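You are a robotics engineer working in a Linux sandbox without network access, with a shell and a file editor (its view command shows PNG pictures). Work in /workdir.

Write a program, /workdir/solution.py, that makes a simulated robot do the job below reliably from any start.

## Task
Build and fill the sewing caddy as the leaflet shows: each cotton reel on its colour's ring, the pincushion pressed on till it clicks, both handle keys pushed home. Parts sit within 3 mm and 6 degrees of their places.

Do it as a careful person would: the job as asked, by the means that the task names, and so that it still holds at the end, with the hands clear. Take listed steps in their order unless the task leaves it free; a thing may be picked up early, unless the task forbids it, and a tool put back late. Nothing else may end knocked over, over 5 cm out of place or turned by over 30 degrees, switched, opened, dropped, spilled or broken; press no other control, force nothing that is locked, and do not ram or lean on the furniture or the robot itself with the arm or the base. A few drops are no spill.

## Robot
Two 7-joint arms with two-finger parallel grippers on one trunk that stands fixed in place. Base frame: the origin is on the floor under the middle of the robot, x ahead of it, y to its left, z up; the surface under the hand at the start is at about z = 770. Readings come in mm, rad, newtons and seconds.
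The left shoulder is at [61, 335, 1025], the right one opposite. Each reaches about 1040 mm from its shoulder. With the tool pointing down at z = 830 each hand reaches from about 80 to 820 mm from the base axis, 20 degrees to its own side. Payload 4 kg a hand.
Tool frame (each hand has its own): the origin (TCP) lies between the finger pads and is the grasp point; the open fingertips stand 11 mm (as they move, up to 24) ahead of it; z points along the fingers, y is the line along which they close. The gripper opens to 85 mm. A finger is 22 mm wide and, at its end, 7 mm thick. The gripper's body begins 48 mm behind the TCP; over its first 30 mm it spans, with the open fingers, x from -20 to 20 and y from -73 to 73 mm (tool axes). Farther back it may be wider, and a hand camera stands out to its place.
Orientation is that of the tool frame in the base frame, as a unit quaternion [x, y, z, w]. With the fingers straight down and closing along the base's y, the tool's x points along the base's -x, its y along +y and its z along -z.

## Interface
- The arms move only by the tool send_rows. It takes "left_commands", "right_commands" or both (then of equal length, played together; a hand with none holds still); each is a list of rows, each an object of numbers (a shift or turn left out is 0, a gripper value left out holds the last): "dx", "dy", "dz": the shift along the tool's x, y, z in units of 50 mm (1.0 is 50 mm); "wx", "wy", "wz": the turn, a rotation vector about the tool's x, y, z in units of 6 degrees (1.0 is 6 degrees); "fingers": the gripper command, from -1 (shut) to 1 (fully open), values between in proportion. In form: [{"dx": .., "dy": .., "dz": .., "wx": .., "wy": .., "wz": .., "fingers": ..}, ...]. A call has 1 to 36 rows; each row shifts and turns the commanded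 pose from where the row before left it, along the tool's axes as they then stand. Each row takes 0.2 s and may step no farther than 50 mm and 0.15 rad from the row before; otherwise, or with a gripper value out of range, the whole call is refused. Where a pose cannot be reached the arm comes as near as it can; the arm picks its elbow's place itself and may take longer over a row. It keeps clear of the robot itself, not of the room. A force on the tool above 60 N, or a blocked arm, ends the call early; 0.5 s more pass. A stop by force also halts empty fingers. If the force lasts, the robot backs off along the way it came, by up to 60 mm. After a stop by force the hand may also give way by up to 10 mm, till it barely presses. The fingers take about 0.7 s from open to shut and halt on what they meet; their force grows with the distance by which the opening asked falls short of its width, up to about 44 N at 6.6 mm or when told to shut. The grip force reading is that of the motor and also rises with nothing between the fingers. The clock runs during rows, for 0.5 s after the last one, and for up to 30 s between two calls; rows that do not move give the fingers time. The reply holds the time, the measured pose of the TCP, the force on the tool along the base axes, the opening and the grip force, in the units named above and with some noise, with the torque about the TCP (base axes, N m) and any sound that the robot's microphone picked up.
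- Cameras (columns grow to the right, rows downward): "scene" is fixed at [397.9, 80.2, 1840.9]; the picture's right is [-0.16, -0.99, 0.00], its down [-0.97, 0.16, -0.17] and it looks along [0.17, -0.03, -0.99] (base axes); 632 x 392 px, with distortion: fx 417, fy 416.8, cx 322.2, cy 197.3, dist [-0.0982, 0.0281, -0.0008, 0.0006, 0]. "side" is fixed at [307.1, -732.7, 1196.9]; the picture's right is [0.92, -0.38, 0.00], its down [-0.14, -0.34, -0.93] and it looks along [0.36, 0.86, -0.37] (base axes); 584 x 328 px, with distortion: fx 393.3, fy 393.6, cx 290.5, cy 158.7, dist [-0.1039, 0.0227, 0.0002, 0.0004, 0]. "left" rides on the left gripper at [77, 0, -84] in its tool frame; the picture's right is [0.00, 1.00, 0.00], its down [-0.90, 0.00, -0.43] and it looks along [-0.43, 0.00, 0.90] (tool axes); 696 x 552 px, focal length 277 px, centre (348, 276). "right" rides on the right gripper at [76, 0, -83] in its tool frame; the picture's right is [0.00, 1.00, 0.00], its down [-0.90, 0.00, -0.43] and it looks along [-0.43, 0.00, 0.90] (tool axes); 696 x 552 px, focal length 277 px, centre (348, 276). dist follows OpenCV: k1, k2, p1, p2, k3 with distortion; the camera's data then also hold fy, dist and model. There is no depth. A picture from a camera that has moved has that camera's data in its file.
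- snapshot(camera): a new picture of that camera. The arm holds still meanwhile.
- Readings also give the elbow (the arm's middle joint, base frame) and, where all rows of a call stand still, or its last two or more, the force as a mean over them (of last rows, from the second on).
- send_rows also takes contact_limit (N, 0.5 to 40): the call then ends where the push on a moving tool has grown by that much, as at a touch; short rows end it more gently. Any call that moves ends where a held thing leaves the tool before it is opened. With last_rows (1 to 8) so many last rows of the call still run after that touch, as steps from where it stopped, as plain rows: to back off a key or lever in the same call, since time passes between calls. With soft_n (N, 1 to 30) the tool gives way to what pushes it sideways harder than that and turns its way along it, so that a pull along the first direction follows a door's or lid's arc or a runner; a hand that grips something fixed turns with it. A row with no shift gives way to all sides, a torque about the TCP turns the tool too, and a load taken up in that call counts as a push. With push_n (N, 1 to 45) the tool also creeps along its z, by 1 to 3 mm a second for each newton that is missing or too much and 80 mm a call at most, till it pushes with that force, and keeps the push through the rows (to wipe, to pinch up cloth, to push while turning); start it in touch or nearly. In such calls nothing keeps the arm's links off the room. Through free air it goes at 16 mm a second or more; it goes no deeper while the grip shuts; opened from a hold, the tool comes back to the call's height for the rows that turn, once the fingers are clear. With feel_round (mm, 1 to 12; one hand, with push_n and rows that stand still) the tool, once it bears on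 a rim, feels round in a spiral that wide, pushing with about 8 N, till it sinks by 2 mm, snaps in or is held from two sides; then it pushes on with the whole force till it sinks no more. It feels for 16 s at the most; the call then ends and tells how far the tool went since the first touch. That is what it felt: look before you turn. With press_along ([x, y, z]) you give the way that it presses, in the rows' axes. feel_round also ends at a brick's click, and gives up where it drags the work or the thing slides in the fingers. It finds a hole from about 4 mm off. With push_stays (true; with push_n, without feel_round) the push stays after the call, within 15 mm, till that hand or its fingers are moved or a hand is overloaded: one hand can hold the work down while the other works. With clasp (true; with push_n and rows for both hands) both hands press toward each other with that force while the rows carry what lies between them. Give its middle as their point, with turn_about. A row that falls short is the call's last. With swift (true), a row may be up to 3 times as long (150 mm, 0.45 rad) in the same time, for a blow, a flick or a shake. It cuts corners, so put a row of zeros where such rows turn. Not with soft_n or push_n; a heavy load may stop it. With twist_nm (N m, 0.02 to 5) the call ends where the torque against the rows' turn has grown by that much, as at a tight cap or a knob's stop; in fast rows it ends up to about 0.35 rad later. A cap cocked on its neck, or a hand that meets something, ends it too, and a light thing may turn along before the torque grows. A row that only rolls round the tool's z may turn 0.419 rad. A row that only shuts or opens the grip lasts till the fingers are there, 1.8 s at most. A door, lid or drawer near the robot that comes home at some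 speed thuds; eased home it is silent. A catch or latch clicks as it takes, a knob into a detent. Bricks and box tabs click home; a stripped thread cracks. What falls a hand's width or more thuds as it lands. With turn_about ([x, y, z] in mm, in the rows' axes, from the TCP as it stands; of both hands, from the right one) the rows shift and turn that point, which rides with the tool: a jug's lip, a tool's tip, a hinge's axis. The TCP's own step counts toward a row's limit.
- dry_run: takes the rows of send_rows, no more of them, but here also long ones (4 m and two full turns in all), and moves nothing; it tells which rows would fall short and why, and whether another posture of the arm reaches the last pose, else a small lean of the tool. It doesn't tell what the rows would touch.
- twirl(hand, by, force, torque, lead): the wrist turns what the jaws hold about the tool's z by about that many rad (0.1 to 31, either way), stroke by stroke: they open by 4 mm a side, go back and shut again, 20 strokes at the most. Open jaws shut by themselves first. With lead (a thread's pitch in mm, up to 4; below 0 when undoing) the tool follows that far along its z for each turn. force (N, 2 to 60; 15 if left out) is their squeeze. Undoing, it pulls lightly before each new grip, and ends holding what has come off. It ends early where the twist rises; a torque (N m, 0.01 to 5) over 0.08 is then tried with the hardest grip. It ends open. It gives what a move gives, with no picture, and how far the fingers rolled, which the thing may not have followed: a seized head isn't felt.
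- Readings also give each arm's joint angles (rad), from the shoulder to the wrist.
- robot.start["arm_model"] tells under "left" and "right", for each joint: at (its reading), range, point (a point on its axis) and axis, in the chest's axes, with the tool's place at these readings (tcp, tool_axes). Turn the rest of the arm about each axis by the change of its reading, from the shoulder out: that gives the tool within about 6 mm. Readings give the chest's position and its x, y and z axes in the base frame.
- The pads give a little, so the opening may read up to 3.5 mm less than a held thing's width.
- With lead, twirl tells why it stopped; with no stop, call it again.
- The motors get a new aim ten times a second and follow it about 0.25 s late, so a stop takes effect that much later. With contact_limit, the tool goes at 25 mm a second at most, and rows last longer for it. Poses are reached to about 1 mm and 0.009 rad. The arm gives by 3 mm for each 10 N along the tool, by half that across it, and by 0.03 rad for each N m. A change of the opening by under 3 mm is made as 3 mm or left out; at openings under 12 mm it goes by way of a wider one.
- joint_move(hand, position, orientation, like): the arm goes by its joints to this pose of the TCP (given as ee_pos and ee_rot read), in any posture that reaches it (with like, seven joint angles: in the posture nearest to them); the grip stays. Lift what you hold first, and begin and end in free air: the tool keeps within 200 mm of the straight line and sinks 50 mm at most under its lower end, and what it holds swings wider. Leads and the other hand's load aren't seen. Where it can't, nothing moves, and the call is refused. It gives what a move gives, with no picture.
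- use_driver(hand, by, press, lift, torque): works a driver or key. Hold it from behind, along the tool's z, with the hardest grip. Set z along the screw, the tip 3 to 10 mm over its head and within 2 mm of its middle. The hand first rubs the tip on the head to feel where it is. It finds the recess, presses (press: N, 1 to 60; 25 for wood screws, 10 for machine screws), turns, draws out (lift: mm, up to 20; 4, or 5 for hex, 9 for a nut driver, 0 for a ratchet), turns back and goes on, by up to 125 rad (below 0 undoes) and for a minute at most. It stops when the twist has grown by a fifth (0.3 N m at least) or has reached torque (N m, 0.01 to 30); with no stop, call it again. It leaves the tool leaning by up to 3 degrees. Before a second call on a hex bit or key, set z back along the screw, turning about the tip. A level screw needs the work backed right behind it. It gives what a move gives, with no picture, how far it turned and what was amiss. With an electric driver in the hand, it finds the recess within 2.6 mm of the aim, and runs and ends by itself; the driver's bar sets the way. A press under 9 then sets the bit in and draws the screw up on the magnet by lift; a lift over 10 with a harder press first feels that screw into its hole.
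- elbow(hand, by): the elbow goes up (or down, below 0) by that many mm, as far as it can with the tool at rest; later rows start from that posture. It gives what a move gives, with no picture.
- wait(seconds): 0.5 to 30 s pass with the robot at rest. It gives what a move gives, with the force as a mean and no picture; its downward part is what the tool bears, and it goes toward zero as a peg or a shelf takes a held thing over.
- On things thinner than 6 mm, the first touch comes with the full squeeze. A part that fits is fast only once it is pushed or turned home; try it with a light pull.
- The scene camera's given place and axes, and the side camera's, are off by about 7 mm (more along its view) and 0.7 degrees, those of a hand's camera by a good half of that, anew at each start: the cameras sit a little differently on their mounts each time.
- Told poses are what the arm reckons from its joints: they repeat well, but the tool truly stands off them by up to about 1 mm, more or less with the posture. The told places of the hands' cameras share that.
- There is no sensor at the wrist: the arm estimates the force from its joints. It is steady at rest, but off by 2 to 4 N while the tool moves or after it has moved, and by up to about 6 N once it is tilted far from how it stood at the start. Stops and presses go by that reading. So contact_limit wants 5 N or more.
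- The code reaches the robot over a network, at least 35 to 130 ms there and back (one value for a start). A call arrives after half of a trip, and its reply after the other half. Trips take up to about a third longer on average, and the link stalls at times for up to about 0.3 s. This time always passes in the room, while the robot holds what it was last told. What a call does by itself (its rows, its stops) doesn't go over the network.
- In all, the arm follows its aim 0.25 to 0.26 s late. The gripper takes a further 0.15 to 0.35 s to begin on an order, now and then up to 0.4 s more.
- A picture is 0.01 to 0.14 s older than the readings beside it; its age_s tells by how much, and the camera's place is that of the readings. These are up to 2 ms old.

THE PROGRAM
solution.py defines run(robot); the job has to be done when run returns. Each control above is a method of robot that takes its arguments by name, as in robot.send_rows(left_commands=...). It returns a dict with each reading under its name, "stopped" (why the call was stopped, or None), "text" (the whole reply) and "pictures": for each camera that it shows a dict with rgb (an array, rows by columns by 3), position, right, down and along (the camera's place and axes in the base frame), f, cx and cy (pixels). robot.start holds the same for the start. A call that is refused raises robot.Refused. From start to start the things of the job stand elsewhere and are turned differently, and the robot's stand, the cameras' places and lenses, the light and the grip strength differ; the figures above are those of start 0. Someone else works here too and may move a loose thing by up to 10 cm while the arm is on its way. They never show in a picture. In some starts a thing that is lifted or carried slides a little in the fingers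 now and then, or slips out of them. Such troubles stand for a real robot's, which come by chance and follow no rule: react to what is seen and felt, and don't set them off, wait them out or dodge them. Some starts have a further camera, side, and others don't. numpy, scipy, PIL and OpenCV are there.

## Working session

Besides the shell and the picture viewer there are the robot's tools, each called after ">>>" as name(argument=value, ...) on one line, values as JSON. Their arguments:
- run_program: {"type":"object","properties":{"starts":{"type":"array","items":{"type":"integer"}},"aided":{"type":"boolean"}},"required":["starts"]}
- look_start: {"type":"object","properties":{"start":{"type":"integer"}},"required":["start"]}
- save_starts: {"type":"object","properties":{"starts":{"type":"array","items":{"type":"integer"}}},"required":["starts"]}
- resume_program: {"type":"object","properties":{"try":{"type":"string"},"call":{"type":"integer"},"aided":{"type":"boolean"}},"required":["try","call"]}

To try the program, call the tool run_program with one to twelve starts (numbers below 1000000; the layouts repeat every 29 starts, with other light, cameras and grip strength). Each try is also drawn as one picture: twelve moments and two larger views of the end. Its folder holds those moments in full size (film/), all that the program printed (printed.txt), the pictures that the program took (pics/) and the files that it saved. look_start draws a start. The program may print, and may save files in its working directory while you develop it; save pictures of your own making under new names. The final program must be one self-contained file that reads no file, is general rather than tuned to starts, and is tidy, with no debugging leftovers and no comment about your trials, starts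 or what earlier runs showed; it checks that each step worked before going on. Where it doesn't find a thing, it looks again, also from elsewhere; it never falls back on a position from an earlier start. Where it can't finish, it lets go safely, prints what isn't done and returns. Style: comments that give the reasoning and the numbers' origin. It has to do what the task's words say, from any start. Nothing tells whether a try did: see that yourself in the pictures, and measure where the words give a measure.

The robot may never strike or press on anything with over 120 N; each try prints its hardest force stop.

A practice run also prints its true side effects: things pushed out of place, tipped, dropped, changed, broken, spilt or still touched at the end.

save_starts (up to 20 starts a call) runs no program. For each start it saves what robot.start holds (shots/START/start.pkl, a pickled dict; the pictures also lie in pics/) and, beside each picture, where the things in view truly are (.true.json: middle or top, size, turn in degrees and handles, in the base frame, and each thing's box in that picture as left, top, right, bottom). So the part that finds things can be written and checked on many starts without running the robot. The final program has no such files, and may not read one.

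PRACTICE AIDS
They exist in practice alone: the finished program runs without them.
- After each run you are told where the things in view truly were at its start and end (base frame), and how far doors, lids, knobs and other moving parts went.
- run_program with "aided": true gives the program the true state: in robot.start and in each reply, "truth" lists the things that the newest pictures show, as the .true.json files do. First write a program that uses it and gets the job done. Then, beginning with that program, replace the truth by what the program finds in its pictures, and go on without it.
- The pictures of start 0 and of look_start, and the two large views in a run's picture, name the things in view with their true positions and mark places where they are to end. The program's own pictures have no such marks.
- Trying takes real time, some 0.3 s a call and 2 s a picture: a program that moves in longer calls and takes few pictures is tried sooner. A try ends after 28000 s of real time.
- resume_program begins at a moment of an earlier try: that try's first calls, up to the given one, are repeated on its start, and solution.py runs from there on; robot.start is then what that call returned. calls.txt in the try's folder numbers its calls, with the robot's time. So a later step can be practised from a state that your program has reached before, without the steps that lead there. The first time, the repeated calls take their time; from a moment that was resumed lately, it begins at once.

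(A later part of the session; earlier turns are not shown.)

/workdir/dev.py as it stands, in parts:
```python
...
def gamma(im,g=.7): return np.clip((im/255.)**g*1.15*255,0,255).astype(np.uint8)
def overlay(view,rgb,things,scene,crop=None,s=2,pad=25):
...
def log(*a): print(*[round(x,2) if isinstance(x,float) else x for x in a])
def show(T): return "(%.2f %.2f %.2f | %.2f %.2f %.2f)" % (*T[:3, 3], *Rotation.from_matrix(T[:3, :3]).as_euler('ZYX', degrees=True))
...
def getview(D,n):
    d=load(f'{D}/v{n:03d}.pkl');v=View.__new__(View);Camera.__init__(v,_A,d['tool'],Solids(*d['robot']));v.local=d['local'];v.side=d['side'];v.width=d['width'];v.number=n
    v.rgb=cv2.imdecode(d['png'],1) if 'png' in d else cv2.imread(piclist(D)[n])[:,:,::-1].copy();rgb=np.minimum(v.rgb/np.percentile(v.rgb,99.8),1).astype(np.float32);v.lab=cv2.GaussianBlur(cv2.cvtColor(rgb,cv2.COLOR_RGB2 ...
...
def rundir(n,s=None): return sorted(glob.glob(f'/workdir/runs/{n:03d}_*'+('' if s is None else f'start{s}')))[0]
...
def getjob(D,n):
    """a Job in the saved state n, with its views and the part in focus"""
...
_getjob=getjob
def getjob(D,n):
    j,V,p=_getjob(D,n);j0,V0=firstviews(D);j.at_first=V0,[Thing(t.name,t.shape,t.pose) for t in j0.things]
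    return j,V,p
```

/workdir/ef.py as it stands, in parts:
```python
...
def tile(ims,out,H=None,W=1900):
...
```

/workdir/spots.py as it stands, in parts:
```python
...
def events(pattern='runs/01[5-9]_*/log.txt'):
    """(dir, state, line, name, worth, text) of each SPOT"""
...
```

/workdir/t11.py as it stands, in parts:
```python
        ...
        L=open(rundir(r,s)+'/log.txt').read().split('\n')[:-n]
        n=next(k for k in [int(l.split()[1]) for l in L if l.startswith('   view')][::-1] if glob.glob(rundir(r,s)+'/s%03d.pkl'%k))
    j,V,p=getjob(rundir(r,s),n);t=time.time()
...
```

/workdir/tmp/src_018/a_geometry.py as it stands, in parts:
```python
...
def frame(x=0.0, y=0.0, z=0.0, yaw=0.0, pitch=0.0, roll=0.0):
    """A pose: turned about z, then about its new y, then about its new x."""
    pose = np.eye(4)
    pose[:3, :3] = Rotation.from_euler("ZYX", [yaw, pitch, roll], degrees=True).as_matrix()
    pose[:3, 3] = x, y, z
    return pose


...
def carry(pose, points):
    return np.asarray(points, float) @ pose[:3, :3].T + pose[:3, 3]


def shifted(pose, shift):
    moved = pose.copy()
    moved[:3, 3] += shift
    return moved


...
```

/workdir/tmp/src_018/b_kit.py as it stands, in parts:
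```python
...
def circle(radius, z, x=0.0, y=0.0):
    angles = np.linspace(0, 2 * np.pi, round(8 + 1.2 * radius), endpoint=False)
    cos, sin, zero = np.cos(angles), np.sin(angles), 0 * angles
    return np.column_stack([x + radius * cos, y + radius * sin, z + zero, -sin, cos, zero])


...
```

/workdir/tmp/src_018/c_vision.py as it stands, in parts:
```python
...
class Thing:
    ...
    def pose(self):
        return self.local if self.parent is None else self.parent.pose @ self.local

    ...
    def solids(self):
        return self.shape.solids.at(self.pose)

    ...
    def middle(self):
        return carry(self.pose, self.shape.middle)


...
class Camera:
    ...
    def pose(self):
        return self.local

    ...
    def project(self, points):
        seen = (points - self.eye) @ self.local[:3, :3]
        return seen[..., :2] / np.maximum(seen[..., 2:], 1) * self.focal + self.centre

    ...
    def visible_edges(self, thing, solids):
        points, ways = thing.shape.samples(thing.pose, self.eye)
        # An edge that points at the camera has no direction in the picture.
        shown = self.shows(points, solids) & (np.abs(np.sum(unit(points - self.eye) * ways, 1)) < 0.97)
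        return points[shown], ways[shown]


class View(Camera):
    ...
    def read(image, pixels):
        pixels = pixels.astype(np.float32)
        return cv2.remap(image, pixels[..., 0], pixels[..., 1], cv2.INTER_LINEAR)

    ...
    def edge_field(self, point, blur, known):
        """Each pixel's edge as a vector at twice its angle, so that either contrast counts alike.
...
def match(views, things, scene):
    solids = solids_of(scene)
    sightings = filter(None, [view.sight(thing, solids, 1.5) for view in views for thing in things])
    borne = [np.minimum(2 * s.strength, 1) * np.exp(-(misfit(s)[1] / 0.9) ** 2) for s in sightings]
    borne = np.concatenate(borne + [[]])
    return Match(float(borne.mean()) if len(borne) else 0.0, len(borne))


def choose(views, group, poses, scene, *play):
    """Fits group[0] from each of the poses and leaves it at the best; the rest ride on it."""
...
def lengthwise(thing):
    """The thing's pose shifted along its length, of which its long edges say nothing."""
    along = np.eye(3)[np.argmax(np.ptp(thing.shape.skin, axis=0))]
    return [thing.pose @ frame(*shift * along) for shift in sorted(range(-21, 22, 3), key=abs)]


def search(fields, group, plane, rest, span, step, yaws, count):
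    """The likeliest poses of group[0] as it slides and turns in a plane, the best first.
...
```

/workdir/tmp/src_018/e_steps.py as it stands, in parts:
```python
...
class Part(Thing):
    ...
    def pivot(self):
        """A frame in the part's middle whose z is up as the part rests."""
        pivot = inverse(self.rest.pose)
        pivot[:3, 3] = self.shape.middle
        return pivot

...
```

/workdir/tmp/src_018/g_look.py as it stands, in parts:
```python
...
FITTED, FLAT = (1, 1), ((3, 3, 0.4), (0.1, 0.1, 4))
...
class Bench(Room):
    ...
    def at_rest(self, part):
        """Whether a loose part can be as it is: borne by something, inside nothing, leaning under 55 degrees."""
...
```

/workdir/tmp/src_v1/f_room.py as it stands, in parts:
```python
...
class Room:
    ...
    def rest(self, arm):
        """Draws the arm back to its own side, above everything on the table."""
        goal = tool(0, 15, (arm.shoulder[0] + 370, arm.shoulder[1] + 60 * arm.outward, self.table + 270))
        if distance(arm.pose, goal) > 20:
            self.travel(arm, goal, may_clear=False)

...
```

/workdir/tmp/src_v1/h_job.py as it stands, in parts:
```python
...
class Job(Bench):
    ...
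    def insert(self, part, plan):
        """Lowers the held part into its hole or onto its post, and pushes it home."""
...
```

```bash
cd /workdir; cat v4.py v5.py; ./R 18 69 913 953 | grep -v '  spot\|first' | cut -c1-170 | tail -22; ./R 18 73 660 684 | cut -c1-190
```

```text
# v4.py RUN START x y z views... : crops round a point
from dev import *
D=rundir(int(sys.argv[1]),int(sys.argv[2]));P=np.array(sys.argv[3:6],float);ims=[]
for n in sys.argv[6:]:
    v=getview(D,int(n));u=np.clip(v.project(P),60,v.size-60).astype(int)
    im=cv2.resize(gamma(v.rgb[u[1]-60:u[1]+60,u[0]-60:u[0]+60,::-1]),None,fx=3.5,fy=3.5,interpolation=cv2.INTER_CUBIC);ims.append(im)
tile(ims,'tmp/o.png',W=1300)
# v5.py RUN START LINE ... : the first view of the look that ends before that log line, round the part
import dev
from dev import *
ims=[];a=list(map(int,sys.argv[1:]))
for r,s,line in zip(a[::3],a[1::3],a[2::3]):
    L=open(rundir(r,s)+'/log.txt').read().split('\n')[:line]
    for n in [int(l.split()[1]) for l in L if l.startswith('   view')][::-1]:
        try: j,V,p=getjob(rundir(r,s),n);break
        except FileNotFoundError: pass
    print(r,s,'state',n,p.name);v=V[1 if len(V)>1 else 0];p.known=True
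    im=overlay(v,v.rgb,[p],j.things,s=2,pad=60);ims.append(im)
tile(ims,'tmp/o.png',W=1500)
 spot key 0.62/271 13.3 gap -1.5 True False True 0 lean None (441.85 235.59 777.07 | -140.41 -0.95 -5.41)
SPOT key 13.3 0.62/271 (441.85 235.59 777.07 | -140.41 -0.95 -5.41) 0 None
plan key left tilt 9 w 16 cost 3.9 head 39 
 . 585 l 16 [386. 189.5 881.2] err [-0.9 -0.2 -0.5] 0.29 F [-0.5 2.1 0.1] w 25.9 0.0 room 69 elb 80 q [ 1.1 0.4 0.8 2.1 -0.2 0.7 -1. ] t 1141.6 2054 
 . 586 l 0 {'elbow': 80} [386.1 189.5 881.4] F [-0.6 2.1 0.1] w 25.9 0.0 room 70 elb 81 q [ 1.1 0.4 0.7 2.1 -0.2 0.7 -1. ] t 1142.5 2055 
 view 158 left
review key 0.72/77 (451.57 244.35 769.33 | -140.15 -0.92 -5.38)
 . 588 l 4 [452.8 242.1 821.9] err [ 0.4 0.5 -0.6] 0.27 F [0.6 1.7 0.5] w 25.9 0.0 room 61 elb 98 q [ 0.8 0.6 0.6 2. -0.3 0.6 -0.7] t 1144.2 2057 
 . 589 l 0 {'elbow': 98} [452.5 241.9 822.2] F [-0.4 1.4 -1. ] w 25.9 0.0 room 61 elb 27 q [ 0.5 0.5 0.2 2. 0.1 0.6 -1.1] t 1145.9 2059 
 view 159 left
review key 0.64/93 (450.79 243.92 769.36 | -140.53 -0.93 -5.34)
 . 591 l 3 c10 [451.8 241.4 802.1] err [0.2 0.2 0.4] 0.14 F [-0.2 1.5 -0.4] w 25.9 0.0 room 49 elb 26 q [ 0.5 0.6 0.2 2. 0.1 0.6 -1.1] t 1147.6 2062 
 . 592 l 1 c8 [451.3 240.8 797.5] err [-0.3 -0.4 -0.2] 0.14 F [-0.7 2.1 -0.1] w 25.9 0.1 room 47 elb 27 q [ 0.5 0.6 0.2 2. 0.1 0.5 -1.1] t 1148.4 2062 
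 . 593 l 1 [451.2 240.9 797.6] F [-0.7 2.1 -0.1] w 16.0 30.9 room 47 elb 27 q [ 0.5 0.6 0.2 2. 0.1 0.5 -1.1] t 1149.5 2063 
GRIP key 16.0 [-0.44 -0.28 -0.15]
 . 594 l 5 [451.2 240.9 822.7] err [0. 0. 0.1] 0.00 F [-0.2 1.9 -1.5] w 16.0 30.9 room 61 elb 25 q [ 0.5 0.5 0.2 2. 0.1 0.6 -1.1] t 1151.1 2065 
 . 595 l 30 [591.4 89.1 968.4] err [ 0.6 -0.5 -1. ] 0.12 F [-0.7 1.2 -0.6] w 16.0 31.0 room 60 elb 64 q [ 0.1 0.8 -0.4 1.1 0.1 1.3 1.5] t 1157.8 2075 
 . 596 r 5 [592.1 -42.5 993.6] err [ 0.1 -0.4 -0.2] 0.18 F [-1.5 2.4 -2.8] w 36.5 0.1 room 66 elb 39 q [ 0. 0.7 -0.2 1.4 -0.7 1.1 1.8] t 1159.6 2078 
 view 160 left
 view 161 right
 slid? 0.41/75 2.3 0.53/47 4.0 (-6.18 4.00 0.28 | -55.60 0.05 -0.11)
line_up key base (562.48 12.59 806.05 | 69.28 0.12 0.30) [0.79/262, 0.76/196] held (-7.00 4.43 -0.00 | -53.51 -0.02 -0.11) [0.33/24, 0.75/23]
 view 118 left
review wood rack 0.81/126 (671.58 412.75 794.84 | -100.74 -0.17 0.01)
review upright 0.60/73 (-8.72 84.35 -19.05 | 0.12 -0.39 -0.59)
 . 440 l 7 c10 [754.1 406.6 903.9] err [ 0.1 -0.6 -0.7] 0.54 F [-0.5 -0.1 2. ] w 21.6 0.1 room 96 elb 62 q [ 0. 0.9 0.5 1.1 -0.6 1. 0.7] t 802.7 1199 
 . 441 l 1 c8 [754.3 407. 901.9] err [ 0.3 -0.2 1.3] 0.44 F [-1.4 1. 1.3] w 21.6 0.1 room 100 elb 63 q [ 0. 0.8 0.5 1.1 -0.6 1. 0.7] t 803.5 1200 
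 . 442 l 1 [754.2 407.2 901.7] F [-1.1 1.7 1.1] w 12.0 28.8 room 100 elb 63 q [ 0.1 0.8 0.5 1.1 -0.6 1. 0.7] t 804.7 1202 
GRIP upright 12.0 [0.2 0.03 1.12]
 . 443 l 6 [753.9 406.5 937. ] err [-0.3 -0.7 0.3] 0.11 F [-0.9 -0.7 -1. ] w 12.0 28.8 room 90 elb 61 q [ 0.1 0.8 0.5 1.1 -0.6 1. 0.7] t 806.5 1205 
DROPPING upright 10
 . 444 l 14 [719.6 200.6 960.8] err [-0.4 0.6 -0.1] 0.52 F [-0.6 -1.2 -0.3] w 19.9 0.0 room 102 elb 60 q [ 0.4 0.7 0.5 1.2 -0.5 1. 0.5] t 810.4 1214 
 . 445 l 1 [719.6 200.6 960.8] F [-0.9 -1. -0.2] w 0.0 22.3 room 102 elb 60 q [ 0.4 0.7 0.5 1.2 -0.5 1. 0.5] t 811.6 1218 
 . 446 l 1 [719.6 200.6 960.8] F [-0.7 -1.1 -0.1] w 18.9 0.1 room 102 elb 60 q [ 0.4 0.7 0.5 1.2 -0.5 1. 0.5] t 812.8 1219 
TROUBLE the upright slipped out of the left hand call 446
 . 447 r 3 c15 [596.6 10.3 919.3] err [0.7 0.1 0.3] 0.11 F [-1. -1.3 -3.1] w 36.3 0.2 room 93 elb 40 q [ 0.5 0.8 -0.2 1.2 0.2 1. -0.2] t 814.5 1220 
 . 448 r 12 [ 459. -428.7 1041.9] err [-1.1 1.3 1.9] 0.06 F [-2.2 2.8 -2.6] w 36.3 0.0 room 64 elb 5 q [-0.2 0.3 0. 1.6 -0. 1.3 0. ] t 817.6 1223 
 . 449 l 10 [615.3 106.7 939.9] err [ 0.2 -0.7 -0.2] 0.47 F [-1.2 1.8 0.9] w 18.9 0.1 room 87 elb 183 q [ 1.2 0.9 1.1 1.4 -0.4 1. -0.9] t 820.3 1226 
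 . 450 l 0 {'elbow': 183} [615.5 107.6 939.5] F [-1.9 0.9 0.9] w 18.9 0.1 room 88 elb 68 q [ 0.9 0.7 0.5 1.4 0.2 0.9 -1.4] t 822.5 1228 
 view 119 left
 . 452 l 12 [675.4 204.1 990.2] err [ 0.1 -0.2 -0.5] 0.47 F [ 0.1 -1. 0.7] w 18.9 0.1 room 38 elb 6 q [ 0.2 0.8 0. 0.8 -0. 1.5 -0. ] t 825.6 1232 
 view 120 left
 . 454 l 11 [650. 320.8 941.8] err [-0.7 -0.2 1.7] 0.27 F [-0.4 0.5 1.7] w 18.9 0.2 room 88 elb 83 q [-0.5 0.7 -0.5 1.4 -0.2 0.9 1.3] t 828.8 1236 
 . 455 l 0 {'elbow': 83} [650.3 320.9 940.5] F [0.4 0.5 2. ] w 18.9 0.0 room 88 elb 68 q [-0.5 0.7 -0.4 1.4 -0.3 0.9 1.4] t 829.9 1236 
 view 121 left
 first 0.12/384 0.45/324
 spot upright 0.45/324 7.5 gap -30.3 False False True 0 None (841.45 132.50 841.97 | 90.25 -0.35 0.01)
```

```bash
cd /workdir; python3 v4.py 18 73 685 133 821 119 120 121; cp tmp/o.png tmp/a.png; python3 - <<'E'
from dev import *
D=rundir(18,69);ims=[]
for n,P in ((158,(442,236,777)),(159,(442,236,777)),(160,(591,89,945)),(161,(591,89,945)),(163,(591,89,945)),(165,(591,89,945))):
    v=getview(D,n);u=np.clip(v.project(np.array(P,float)),45,v.size-45).astype(int)
    ims.append(cv2.resize(gamma(v.rgb[u[1]-45:u[1]+45,u[0]-45:u[0]+45,::-1]),(210,210),interpolation=cv2.INTER_CUBIC))
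tile(ims,'tmp/b.png',W=1300)
a,b=cv2.imread('tmp/a.png'),cv2.imread('tmp/b.png');w=min(a.shape[1],b.shape[1]);cv2.imwrite('tmp/o.png',np.vstack([a[:,:w],b[:,:w]]))
E
```

```text
(no output)
```

View /workdir/tmp/o.png

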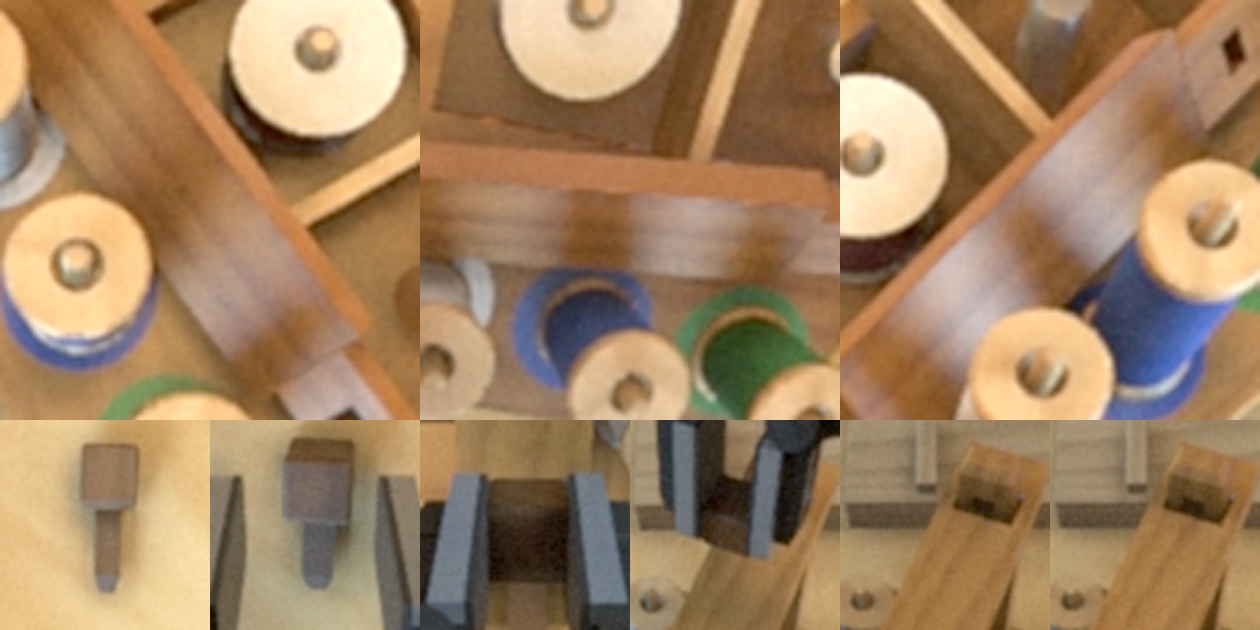

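```bash
cd /workdir; cat > tmp/u1.py <<'E'
import sys; sys.path.insert(0,'/workdir')
import dev
from dev import *
j,V,p=getjob(rundir(18,73),119)
p.known=False;c=np.array([722.5,199.3,790]);rest=p.rest=p.kind.rests[2]
known=[t for t in j.things if t is not p];scene=known+[p]
fields=[(v,v.edge_field(c,1.2,known)) for v in V]
for yaw in (75,255):
    f=choose(V,[p],[frame(685,133,806,yaw)@rest.pose],scene,*FLAT,p.pivot());f=choose(V,[p],lengthwise(p),scene,*FLAT,p.pivot());print(f,f.evidence,show(p.pose@p.pivot()),j.at_rest(p))
    f=choose(V,[p],[p.pose],scene,2,5,p.pivot());print('  lean',f,f.evidence,show(p.pose@p.pivot()),j.at_rest(p))
    if yaw==255: ims=[overlay(v,v.rgb,[p],j.things,s=2,pad=15) for v in V]
poses=search(fields,[p],frame(*c[:2],806),rest.pose,(120,120),2,np.arange(0,360,3),60)
print([(k,)+tuple(carry(q,p.shape.middle)[:2].round()) for k,q in enumerate(poses) if math.dist(carry(q,p.shape.middle)[:2],(685,133))<25])
print([tuple(carry(q,p.shape.middle)[:2].round().astype(int).tolist()) for q in poses[:16]])
# key
D=rundir(18,69);L=open(D+'/log.txt').read().split('\n')
print('\n'.join(l[:130] for l in L[917:933] if 'spot' in l))
j,V,p=getjob(D,155);scene=j.things+[p];m=p.pose@p.pivot()
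for k,r in enumerate(p.kind.rests):
    p.rest=r
    f=choose(V,[p],[frame(*m[:2,3],770,y)@r.pose for y in (-140,40)],scene,*FLAT,p.pivot());print(k,f,'%.1f'%f.evidence,show(p.pose@p.pivot()))
    if k in (0,2,3,4): ims+=[overlay(v,v.rgb,[p],scene,s=4,pad=6) for v in V[::2]]
tile(ims,'tmp/o.png',W=1400)
E
python3 tmp/u1.py
```

```text
0.25/492 -2.9639476393834085 (687.05 136.29 820.26 | 74.58 -0.09 0.01) True
  lean 0.27/500 -1.860002997897856 (687.32 136.54 820.39 | 74.47 -2.43 0.37) False
0.26/442 -2.3348919447280783 (686.46 135.93 821.72 | -105.35 -0.04 -0.05) True
  lean 0.31/461 0.40156872610539035 (684.79 135.79 820.28 | -105.37 -0.38 -8.72) True
[(0, np.float64(688.0), np.float64(133.0)), (2, np.float64(686.0), np.float64(125.0)), (8, np.float64(680.0), np.float64(135.0)), (9, np.float64(696.0), np.float64(129.0)), (19, np.float64(678.0), np.float64(127.0)), (24, np.float64(666.0), np.float64(139.0)), (30, np.float64(692.0), np.float64(135.0)), (51, np.float64(682.0), np.float64(115.0)), (54, np.float64(692.0), np.float64(121.0)), (55, np.float64(688.0), np.float64(141.0)), (59, np.float64(666.0), np.float64(129.0))]
[(688, 133), (842, 133), (686, 125), (834, 133), (820, 133), (804, 81), (772, 133), (804, 79), (680, 135), (696, 129), (768, 135), (792, 133), (810, 133), (766, 147), (784, 133), (800, 133)]
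   spot key 0.62/269 13.1 gap -1.8 True False True 0 lean None (441.97 235.71 776.53 | -140.57 0.47 -6.86)
   spot key 0.62/269 13.1 gap -1.8 True False True 0 lean None (441.87 235.53 776.84 | -140.55 -0.68 -7.00)
   spot key 0.62/271 13.3 gap -1.5 True False True 0 lean None (441.85 235.59 777.07 | -140.41 -0.95 -5.41)
0 0.34/287 1.7 (449.56 241.46 778.17 | 43.60 0.00 0.01)
1 0.31/277 0.4 (441.47 233.94 790.78 | 44.54 0.00 -0.01)
2 0.53/288 10.0 (441.54 236.19 778.24 | -144.95 -0.02 0.00)
3 0.53/283 9.9 (441.77 235.90 778.17 | -142.94 -0.02 -0.00)
4 0.45/289 6.4 (442.89 234.69 777.28 | -136.41 -0.01 -0.01)
```

View /workdir/tmp/o.png

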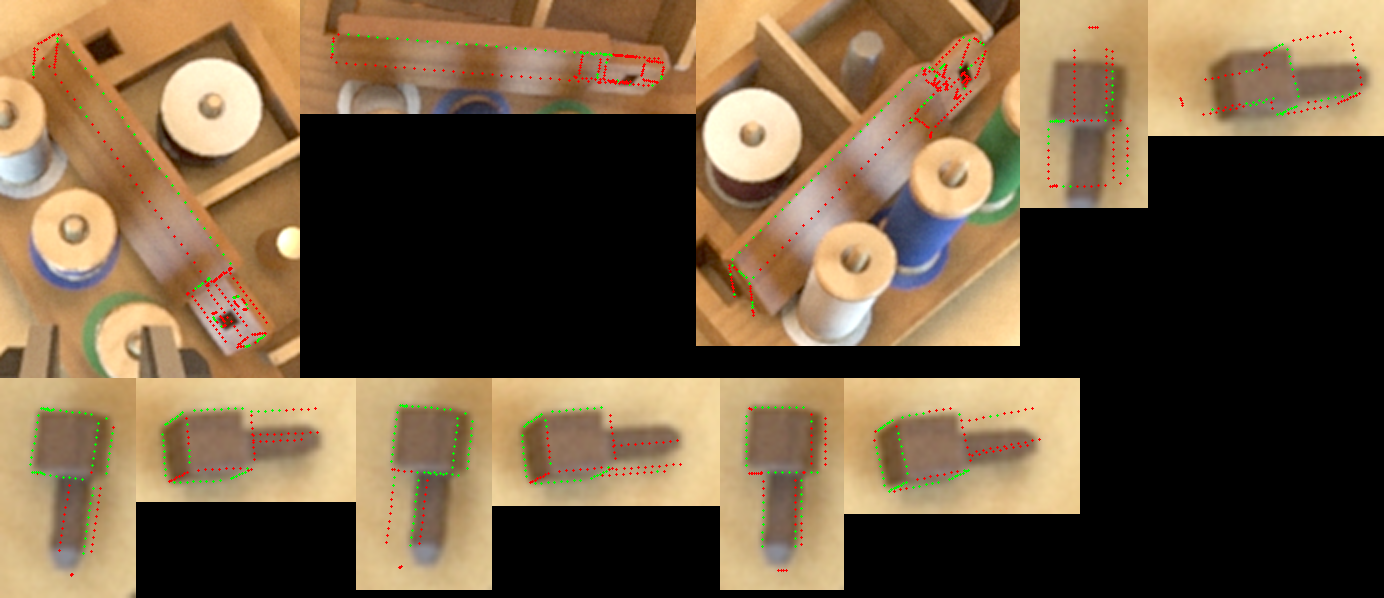

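```bash
cd /workdir; cat > tmp/u2.py <<'E'
import sys; sys.path.insert(0,'/workdir')
import dev
from dev import *
D=rundir(18,69);ims=[]
for n in (160,162,164,166,168,170):
    j,V,p=getjob(D,n)
    for v in V[1:] if n>160 else V:
        u=np.clip(v.project(p.middle()),40,v.size-40).astype(int)
        ims.append(cv2.resize(gamma(v.rgb[u[1]-40:u[1]+40,u[0]-40:u[0]+40,::-1],.55),(320,320),interpolation=cv2.INTER_CUBIC))
v=getview(D,159);u=v.project(np.array([442,236,777.])).astype(int);ims.append(cv2.resize(gamma(v.rgb[u[1]-40:u[1]+40,u[0]-40:u[0]+40,::-1],.55),(320,320),interpolation=cv2.INTER_CUBIC))
tile(ims,'tmp/o.png',W=1300)
j,V,p=getjob(D,155);scene=j.things+[p];m=p.pose@p.pivot()
for k,r in enumerate(p.kind.rests):
    p.rest=r;q=frame(yaw=-140)@r.pose;q=shifted(q,np.append(m[:2,3]-carry(q,p.shape.middle)[:2],770))
    f=choose(V,[p],[q],scene,*FLAT,p.pivot());g=choose(V,[p],[p.pose],scene,2,5,p.pivot());print(k,f,g,show(p.pose@p.pivot()))
E
python3 tmp/u2.py
```

```text
0 0.62/278 0.63/269 (441.89 235.69 776.83 | -140.45 -0.14 -5.68)
1 0.29/270 0.27/291 (442.03 234.20 792.30 | -134.72 -3.96 1.77)
2 0.53/288 0.56/282 (441.42 236.31 779.83 | -147.12 -3.69 -2.25)
3 0.53/283 0.55/280 (441.63 235.93 778.51 | -143.51 -2.17 -1.17)
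4 0.45/289 0.58/290 (442.20 234.74 777.28 | -139.78 -3.05 -12.75)
```

View /workdir/tmp/o.png

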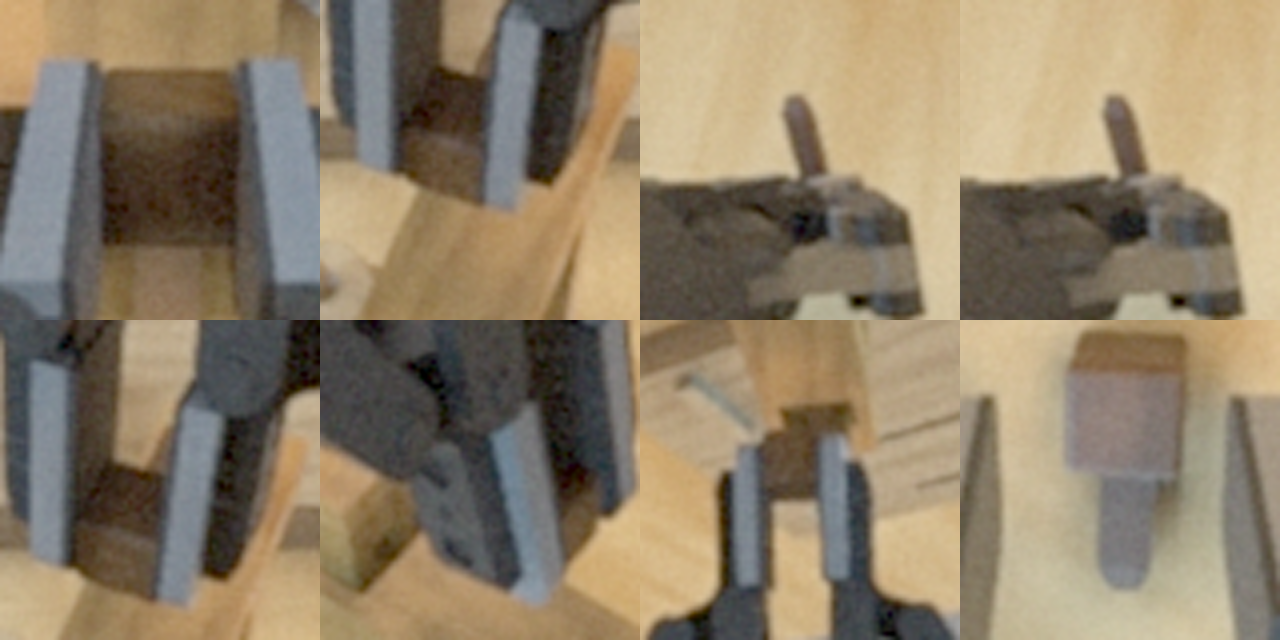

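```bash
cd /workdir; python3 - <<'E'
import re,glob
for f in sorted(glob.glob('runs/01[4-8]_*/log.txt')):
    if '017_start57' in f: continue
    L=open(f).read().split('\n')
    for i,l in enumerate(L):
        m=re.match(r'  slid\? (\S+) (\S+) (\S+) (\S+) \((\S+) (\S+) \S+ \| (\S+)',l)
        if m and float(m[4])>=float(m[2])+1 and abs(float(m[7]))>12:
            nxt=next((x for x in L[i+2:i+30] if x.startswith(('DOWN','SLID','TROUBLE','plan','line_up'))),'')
            print(f[5:-8],i+1,L[i+1].split(' base')[0][8:],m[1],m[2],'->',m[3],m[4],m[5],m[6],'turn',m[7],'|',nxt[:50])
E
n=$(grep -n '===== key' runs/018_start79/log.txt | head -1 | cut -d: -f1); W=170 ./L 18 79 | awk -F: -v n=$n '$1>=n' | grep -v '   spot\|first\|review' | head -30
```

```text
015_start41 448 pincushion 0.42/62 2.4 -> 0.51/65 4.2 1.88 -3.65 turn -13.28 | line_up pincushion base (576.15 -49.07 804.89 | -7
015_start42 2448 key 0.51/105 5.5 -> 0.56/114 6.8 8.59 -12.57 turn -56.88 | TROUBLE there is no place to put the key call 1673
015_start42 2486 key 0.36/91 1.3 -> 0.62/126 8.9 6.25 7.30 turn 62.20 | line_up key base (639.47 -4.84 805.14 | 71.76 -0.1
015_start42 2747 key 0.47/103 4.3 -> 0.62/108 8.3 -9.88 9.12 turn 27.97 | line_up key base (639.42 -5.72 805.05 | 71.21 -0.0
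015_start42 2755 key 0.38/114 2.2 -> 0.66/107 9.2 2.60 -14.37 turn -37.34 | line_up key base (639.12 -3.91 804.99 | 71.89 -0.0
015_start42 2815 key 0.50/105 5.2 -> 0.56/114 6.9 8.16 -12.34 turn -57.29 | TROUBLE there is no place to put the key call 1946
016_start50 870 key 0.47/62 3.3 -> 0.74/20 4.9 -21.11 23.32 turn -47.79 | line_up key base (649.94 -28.19 805.57 | 14.15 0.1
016_start50 903 key 0.17/69 -2.7 -> 0.63/106 8.6 23.16 11.61 turn 52.73 | line_up key base (650.08 -27.88 806.24 | 14.33 -0.
017_start64 645 upright 0.23/239 -2.6 -> 0.64/205 12.0 -23.94 20.84 turn 17.65 | TROUBLE the left hand fell short of where it was t
017_start67 336 pincushion 0.42/134 3.5 -> 0.48/108 4.6 -0.27 1.13 turn 23.08 | line_up pincushion base (642.62 -20.37 805.35 | -1
018_start69 952 key 0.41/75 2.3 -> 0.53/47 4.0 -6.18 4.00 turn -55.60 | line_up key base (562.48 12.59 806.05 | 69.28 0.12
018_start69 957 key 0.25/50 -0.9 -> 0.58/87 6.6 4.85 4.62 turn 56.72 | line_up key base (562.48 12.59 806.05 | 69.28 0.12
018_start69 987 key 0.55/66 5.0 -> 0.74/35 6.6 -24.21 -6.68 turn -58.80 | line_up key base (562.35 12.55 806.22 | 69.13 0.16
018_start69 992 key 0.41/61 2.1 -> 0.52/54 4.1 -7.27 2.79 turn 31.81 | TROUBLE there is no place to put the key call 625
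018_start76 756 upright 0.18/214 -4.4 -> 0.55/197 8.7 -26.31 35.27 turn 39.01 | line_up upright base (581.89 -31.59 806.66 | 165.6
018_start77 313 thimble 0.46/62 3.2 -> 0.51/66 4.3 -10.15 8.06 turn 31.87 | TROUBLE the right hand fell short of where it was 
018_start77 374 thimble 0.45/63 2.9 -> 0.49/65 3.9 -3.76 -4.44 turn 34.04 | line_up thimble base (633.67 22.80 806.19 | 81.57 
018_start77 382 thimble 0.22/50 -1.3 -> 0.45/44 2.6 18.30 -17.65 turn -37.78 | line_up thimble base (633.67 22.80 806.19 | 81.57 
018_start77 502 thimble 0.37/50 1.3 -> 0.57/24 3.3 19.06 -26.80 turn 14.45 | line_up thimble base (634.19 22.13 805.96 | 81.64 
018_start77 520 thimble 0.43/43 2.1 -> 0.58/44 4.7 4.37 1.98 turn -15.28 | line_up thimble base (634.20 22.02 805.91 | 81.48 
018_start77 534 thimble 0.50/34 2.9 -> 0.60/33 4.3 -2.97 -3.55 turn 13.71 | line_up thimble base (634.22 22.03 805.93 | 81.47 
018_start77 541 thimble 0.48/41 2.9 -> 0.52/57 4.1 17.49 2.89 turn -33.32 | line_up thimble base (634.34 21.80 806.34 | 81.48 
018_start77 546 thimble 0.29/61 -0.2 -> 0.46/43 2.6 -21.01 -4.04 turn 27.96 | line_up thimble base (633.86 22.69 806.08 | 81.52 
018_start78 878 key 0.57/115 7.1 -> 0.61/118 8.5 0.60 -0.76 turn 12.78 | line_up key base (570.61 63.79 806.02 | 143.44 -0.
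018_start78 887 key 0.54/107 6.2 -> 0.58/104 7.2 -1.94 2.63 turn -19.60 | line_up key base (570.61 63.79 806.02 | 143.44 -0.
830:===== key
831:plan key right tilt 35 w 16 cost 9.6 head -2 
848:GRIP key 15.9 [0.06 0.02 0.57]
854:  slid? 0.69/119 10.6 0.77/112 12.3 (-0.83 -0.89 -0.01 | 0.63 -0.02 0.04)
855:line_up key base (648.16 -28.67 806.06 | 14.03 0.16 -0.02) [0.75/88, 0.83/345] held (0.52 -2.73 0.74 | 4.95 -0.18 0.33) [0.87/64, 0.63/48]
859:  slid? 0.75/113 12.0 0.78/109 12.4 (-0.33 0.53 -0.03 | -2.30 -0.05 0.09)
860:line_up key base (648.29 -28.66 805.99 | 14.11 -0.03 -0.05) [0.72/74, 0.84/350] held (-0.01 0.03 -0.03 | -0.06 0.02 0.02) [0.82/64, 0.66/49]
867:SLID 1 level 2.15 [-19.18   0.69   2.2 ] short 12 [-0.2 -0.7 -1.2]
870:TROUBLE the key missed its hole call 566
874:line_up key base (649.62 -28.20 805.41 | 14.07 -0.05 -0.06) [0.74/73, 0.85/344] held (-0.03 0.04 -0.02 | -0.07 0.03 -0.01) [0.86/64, 0.70/52]
881:SLID 2 level 2.61 [-19.69   0.82   2.5 ] short 12 [ 1.9 -1.1  0.4]
884:TROUBLE the key missed its hole call 577
888:line_up key base (649.50 -28.49 805.84 | 14.01 -0.07 -0.14) [0.74/74, 0.84/344] held (-0.08 0.30 -0.22 | 0.41 0.05 -0.07) [0.86/64, 0.73/52]
896:SLID 3 level 1.91 [-15.46   0.05   1.82] short 12 [-3.2 -2.6  1.3]
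901:CHECK key [0.76/64, 0.74/52] (-18.55 -0.44 -0.80 | -0.33 -0.49 -0.19)
912:PINCH 27.6 [-2.1 -0.9  0. ]
919:CHECK key [0.69/60, 0.64/40] (0.13 0.13 -0.71 | 0.01 -0.29 -0.57)
920:===== key
921:plan key left tilt -5 w 16 cost 8.1 head -2 
931:TROUBLE the key isn't where it was call 612
941:SPOT key 18.0 0.73/284 (616.06 292.52 802.96 | 29.99 1.00 -0.45) 0 None
942:plan key left tilt -6 w 16 cost 8.4 head 30 
952:GRIP key 15.9 [-0.31 -0.07  0.25]
958:line_up key base (652.28 -28.06 806.52 | 14.12 -0.48 0.03) [0.87/232, 0.88/402] held (0.55 -0.56 0.17 | -0.50 0.02 0.03) [0.78/55, 0.63/35]
967:SLID 1 level 0.43 [-12.52  -0.52   0.33] short 12 [2.5 0.4 2.8]
972:CHECK key [0.60/64, 0.75/72] (-14.92 -0.29 0.24 | -0.08 -0.08 -0.10)
981:PINCH 27.6 [ 1.   1.8 -1.2]
986:CHECK key [0.71/58, 0.70/66] (0.10 -1.11 -1.53 | -0.68 -0.70 0.18)
994:RESULT []
995:END real 2034.71 cpu 222.48
```

```bash
cd /workdir; ./R 18 79 861 869 | sed 's/room.*\] t /t /' | cut -c1-190; grep -h '^SLID' runs/01[4-8]_*/log.txt | awk '{printf "%.1f ",$4}' | tr ' ' '\n' | sort -n | uniq -c | awk '{printf "%s:%s ",$2,$1}'; echo; W=150 ./L 18 77 'thimble' | grep -v '   spot\|slid?\|line_up' | head -40
```

```text
 . 559 r 3 c8 [713.9 -12.7 944.5] err [-0.1 -0.1 -0.7] 0.33 F [ 1.1 -1.4 -0.4] w 15.9 34.9 t 1034.8 1658 
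 . 560 r 1 c8 [714.2 -12.9 940.4] err [ 0.2 -0.3 -0.8] 0.37 F [1.1 0.1 0.6] w 15.9 34.8 t 1035.6 1659 
 . 561 r 7 c6 [715.2 -12.2 940.1] err [1.2 0.4 4.9] 0.38 F [ 0.8 -0.3 5.3] w 15.9 34.6 t 1037.5 1664 
 . 562 r 1 c8 [715.6 -12.1 940.2] err [-0.4 0.1 -0.1] 0.56 F [0.7 0.7 4.5] w 15.9 35.2 t 1038.3 1667 
 . 563 r 1 c8 [715.9 -12.1 940.3] err [-0.1 0.1 -0. ] 0.27 F [ 0.5 -0.6 3. ] w 15.9 34.9 t 1039.0 1669 
 . 564 r 9 c7 [721.7 -10.1 940.5] err [-6.9 -1.1 0.2] 0.54 F [-0.2 -0.7 -1.2] w 15.9 35.1 t 1041.4 1679 ['stopped in row 9 (right hand): CONTACT']
SLID 1 level 2.15 [-19.18 0.69 2.2 ] short 12 [-0.2 -0.7 -1.2]
 . 565 r 2 [713.6 -12.4 940.7] err [1.5 0.7 0.4] 0.25 F [ 2.1 0. -2.1] w 15.9 34.8 t 1042.3 1682 
 . 566 r 2 [711.8 -13.8 951. ] err [-0.3 -0.7 -1.2] 0.17 F [ 0.7 -0.1 -1.4] w 15.9 34.6 t 1043.3 1684 
-2.2:1 -1.9:1 -1.8:1 -1.0:1 -0.9:1 -0.8:1 -0.7:2 -0.6:1 -0.5:3 -0.3:1 -0.2:3 -0.1:2 -0.0:3 0.0:3 0.1:2 0.2:6 0.3:4 0.4:1 0.5:3 0.6:2 0.7:4 0.8:2 0.9:3 1.0:3 1.1:2 1.3:3 1.4:1 1.5:1 1.6:1 1.7:1 1.9:2 2.1:1 2.6:2 4.9:1 
182:===== thimble
183:plan thimble left tilt 20 w 19 cost 0.4 head -58 
188:review thimble 0.64/29 (-0.08 -95.38 -0.02 | 30.00 -0.00 0.01)
192:review thimble 0.66/28 (-0.21 -95.31 -0.02 | 30.00 -0.01 0.02)
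197:GRIP thimble 17.9 [-0.21  0.35  0.43]
199:DROPPING thimble 2
203:TROUBLE the thimble slipped out of the left hand call 140
220:SPOT thimble 3.0 0.09/98 (509.99 -254.54 870.69 | -54.86 0.12 0.20) 0 None
228:SPOT thimble 3.0 0.09/98 (509.99 -254.54 870.69 | -54.86 0.12 0.20) 0 None
243:SPOT thimble 3.5 0.44/141 (488.20 -258.45 804.53 | -58.83 -15.95 -0.32) 1 None
244:plan thimble right tilt -34 w 19 cost 14.5 head -59 
247:review thimble 0.33/49 (483.12 -249.74 802.89 | -60.75 80.04 -1.95)
250:review thimble 0.35/47 (483.62 -251.23 803.30 | -60.59 80.05 -1.54)
256:GRIP thimble 18.9 [ 1.   -0.07 -5.37]
276:TROUBLE there is no place to put the thimble call 181
280:===== thimble
281:plan thimble right tilt 56 w 19 cost 16.2 head -9 
284:review thimble 0.32/49 (672.99 16.69 827.48 | -9.24 -9.82 -0.09)
287:review thimble 0.40/30 (673.76 15.99 823.76 | -9.45 -9.84 -2.02)
293:GRIP thimble 19.2 [-0.39 -0.45 -6.65]
329:plan thimble left tilt -50 w 19 cost 21.6 head 30 
333:review thimble 0.33/48 (371.15 -145.81 780.39 | -145.68 84.00 -180.00)
336:review thimble 0.46/47 (373.10 -144.65 780.38 | -145.62 84.00 -180.00)
342:GRIP thimble 19.2 [ 0.14  0.35 -0.69]
357:DOWN thimble 1 [-0.3  -0.53 28.74] short 4
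359:TROUBLE the thimble met something over its seat call 241
414:plan thimble left tilt 10 w 19 cost 0.0 head -60 
418:review thimble 0.53/34 (381.42 -141.37 770.01 | -60.00 -0.00 0.01)
422:review thimble 0.37/47 (381.37 -141.17 770.00 | -60.00 -0.00 0.00)
426:GRIP thimble 18.9 [-0.35 -0.19  0.28]
445:plan thimble left tilt 10 w 19 cost 0.0 head -60 
448:review thimble 0.25/36 (379.20 -138.75 770.00 | -60.00 -0.00 0.00)
449:TROUBLE the thimble isn't where it was call 306
466:SPOT thimble 5.7 0.48/116 (375.23 -135.22 781.54 | 0.01 0.00 -0.00) 0 None
467:plan thimble left tilt 10 w 19 cost 0.0 head -60 
471:review thimble 0.48/36 (376.83 -135.97 770.05 | -59.99 0.01 -0.00)
474:review thimble 0.47/47 (376.72 -136.05 770.06 | -59.99 0.01 -0.00)
479:GRIP thimble 18.9 [ 0.3  -0.31  0.93]
564:TROUBLE the thimble slipped out of the left hand call 386
596:SPOT thimble 5.6 0.54/109 (429.15 -114.58 777.11 | -25.00 0.15 0.01) 1 None
```

```bash
cd /workdir; cat > tmp/u3.py <<'E'
import sys; sys.path.insert(0,'/workdir')
import dev
from dev import *
D=rundir(18,77);L=open(D+'/log.txt').read().split('\n');ims=[]
for line in (220,243,250,287,336,356,422,474,482+8,596):
    n=next(k for k in [int(l.split()[1]) for l in L[:line] if l.startswith('   view')][::-1] if glob.glob(D+'/s%03d.pkl'%k))
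    j,V,p=dev._getjob(D,n)
    for v in V[-2:]:
        P=p.middle() if line>230 else np.array([488,-258,804.])
        u=np.clip(v.project(P),30,v.size-30).astype(int)
        im=cv2.resize(gamma(v.rgb[u[1]-30:u[1]+30,u[0]-30:u[0]+30,::-1],.7),(210,210),interpolation=cv2.INTER_CUBIC)
        if line>230:
            for q in v.project(v.visible_edges(p,p.solids())[0]): cv2.circle(im,tuple(((q-u+30.5)*3.5).astype(int).tolist()),1,(0,255,0),-1)
        cv2.putText(im,str(line),(2,14),0,.5,(0,0,255),1);ims.append(im)
tile(ims,'tmp/o.png',W=1300)
E
python3 tmp/u3.py
```

```text
(no output)
```

View /workdir/tmp/o.png

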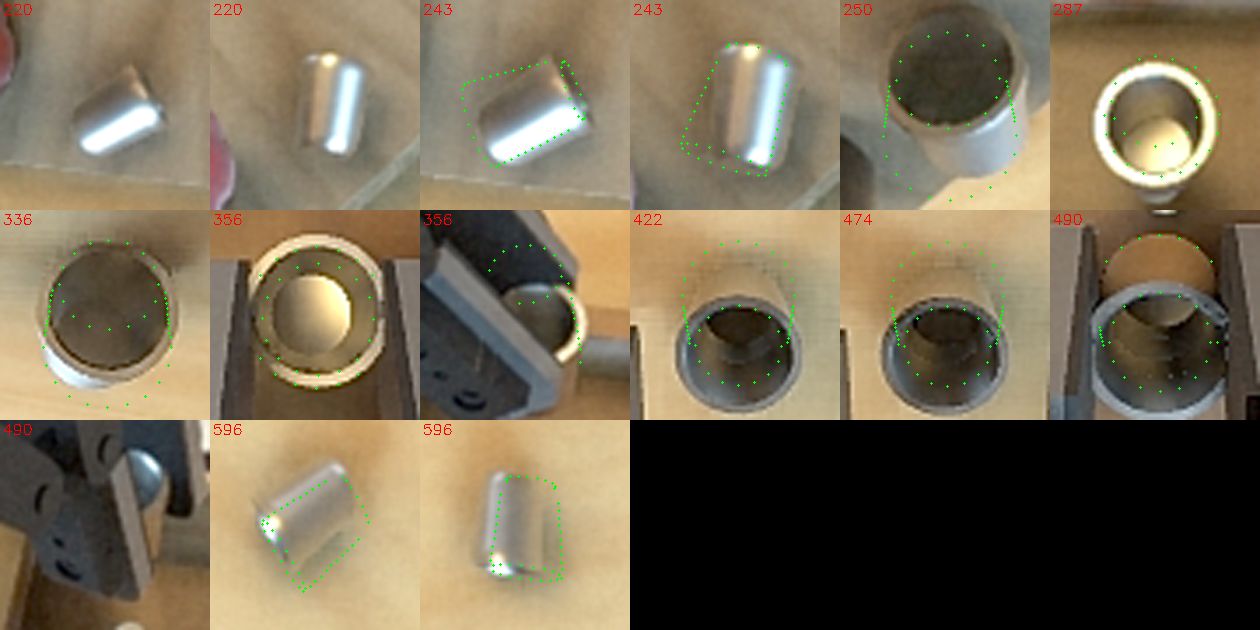

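```bash
cd /workdir; cat > tmp/u4.py <<'E'
import sys; sys.path.insert(0,'/workdir')
import dev
from spots import *
ims=[];ev=[e for e in events() if e[3]=='thimble' and e[4]>3]
for D,n,i,name,worth,l in ev:
    j,V,p=dev._getjob(D,n)
    for k,v in enumerate(V[:3]):
        u=np.clip(v.project(p.middle()),20,v.size-20).astype(int)
        im=cv2.resize(gamma(v.rgb[u[1]-20:u[1]+20,u[0]-20:u[0]+20,::-1],.7),(120,120),interpolation=cv2.INTER_CUBIC)
        a,b=((v.project(carry(p.pose,[(0,0,0),(0,0,23)]))-u+20.5)*3).astype(int).tolist()
        cv2.circle(im,tuple(a),2,(0,0,255),-1);cv2.circle(im,tuple(b),2,(0,255,0),-1)
        if k==0: cv2.putText(im,f'{D[-10:].replace("start","")} {n} r{p.kind.rests.index(p.rest)}',(1,10),0,.35,(255,0,0),1)
        ims.append(im)
    if len(V)<3: ims.append(np.zeros((120,120,3),np.uint8))
print(len(ev));tile(ims,'tmp/o.png',W=1450)
E
python3 tmp/u4.py; W=150 ./L 18 77 'CHECK thimble|DOWN thimble'
```

```text
21
357:DOWN thimble 1 [-0.3  -0.53 28.74] short 4
648:DOWN thimble 1 [ 0.69 -0.34  3.  ] short 4
653:CHECK thimble [0.48/26, 0.74/32] (-0.04 1.15 -0.24 | -0.00 -0.04 0.08)
```

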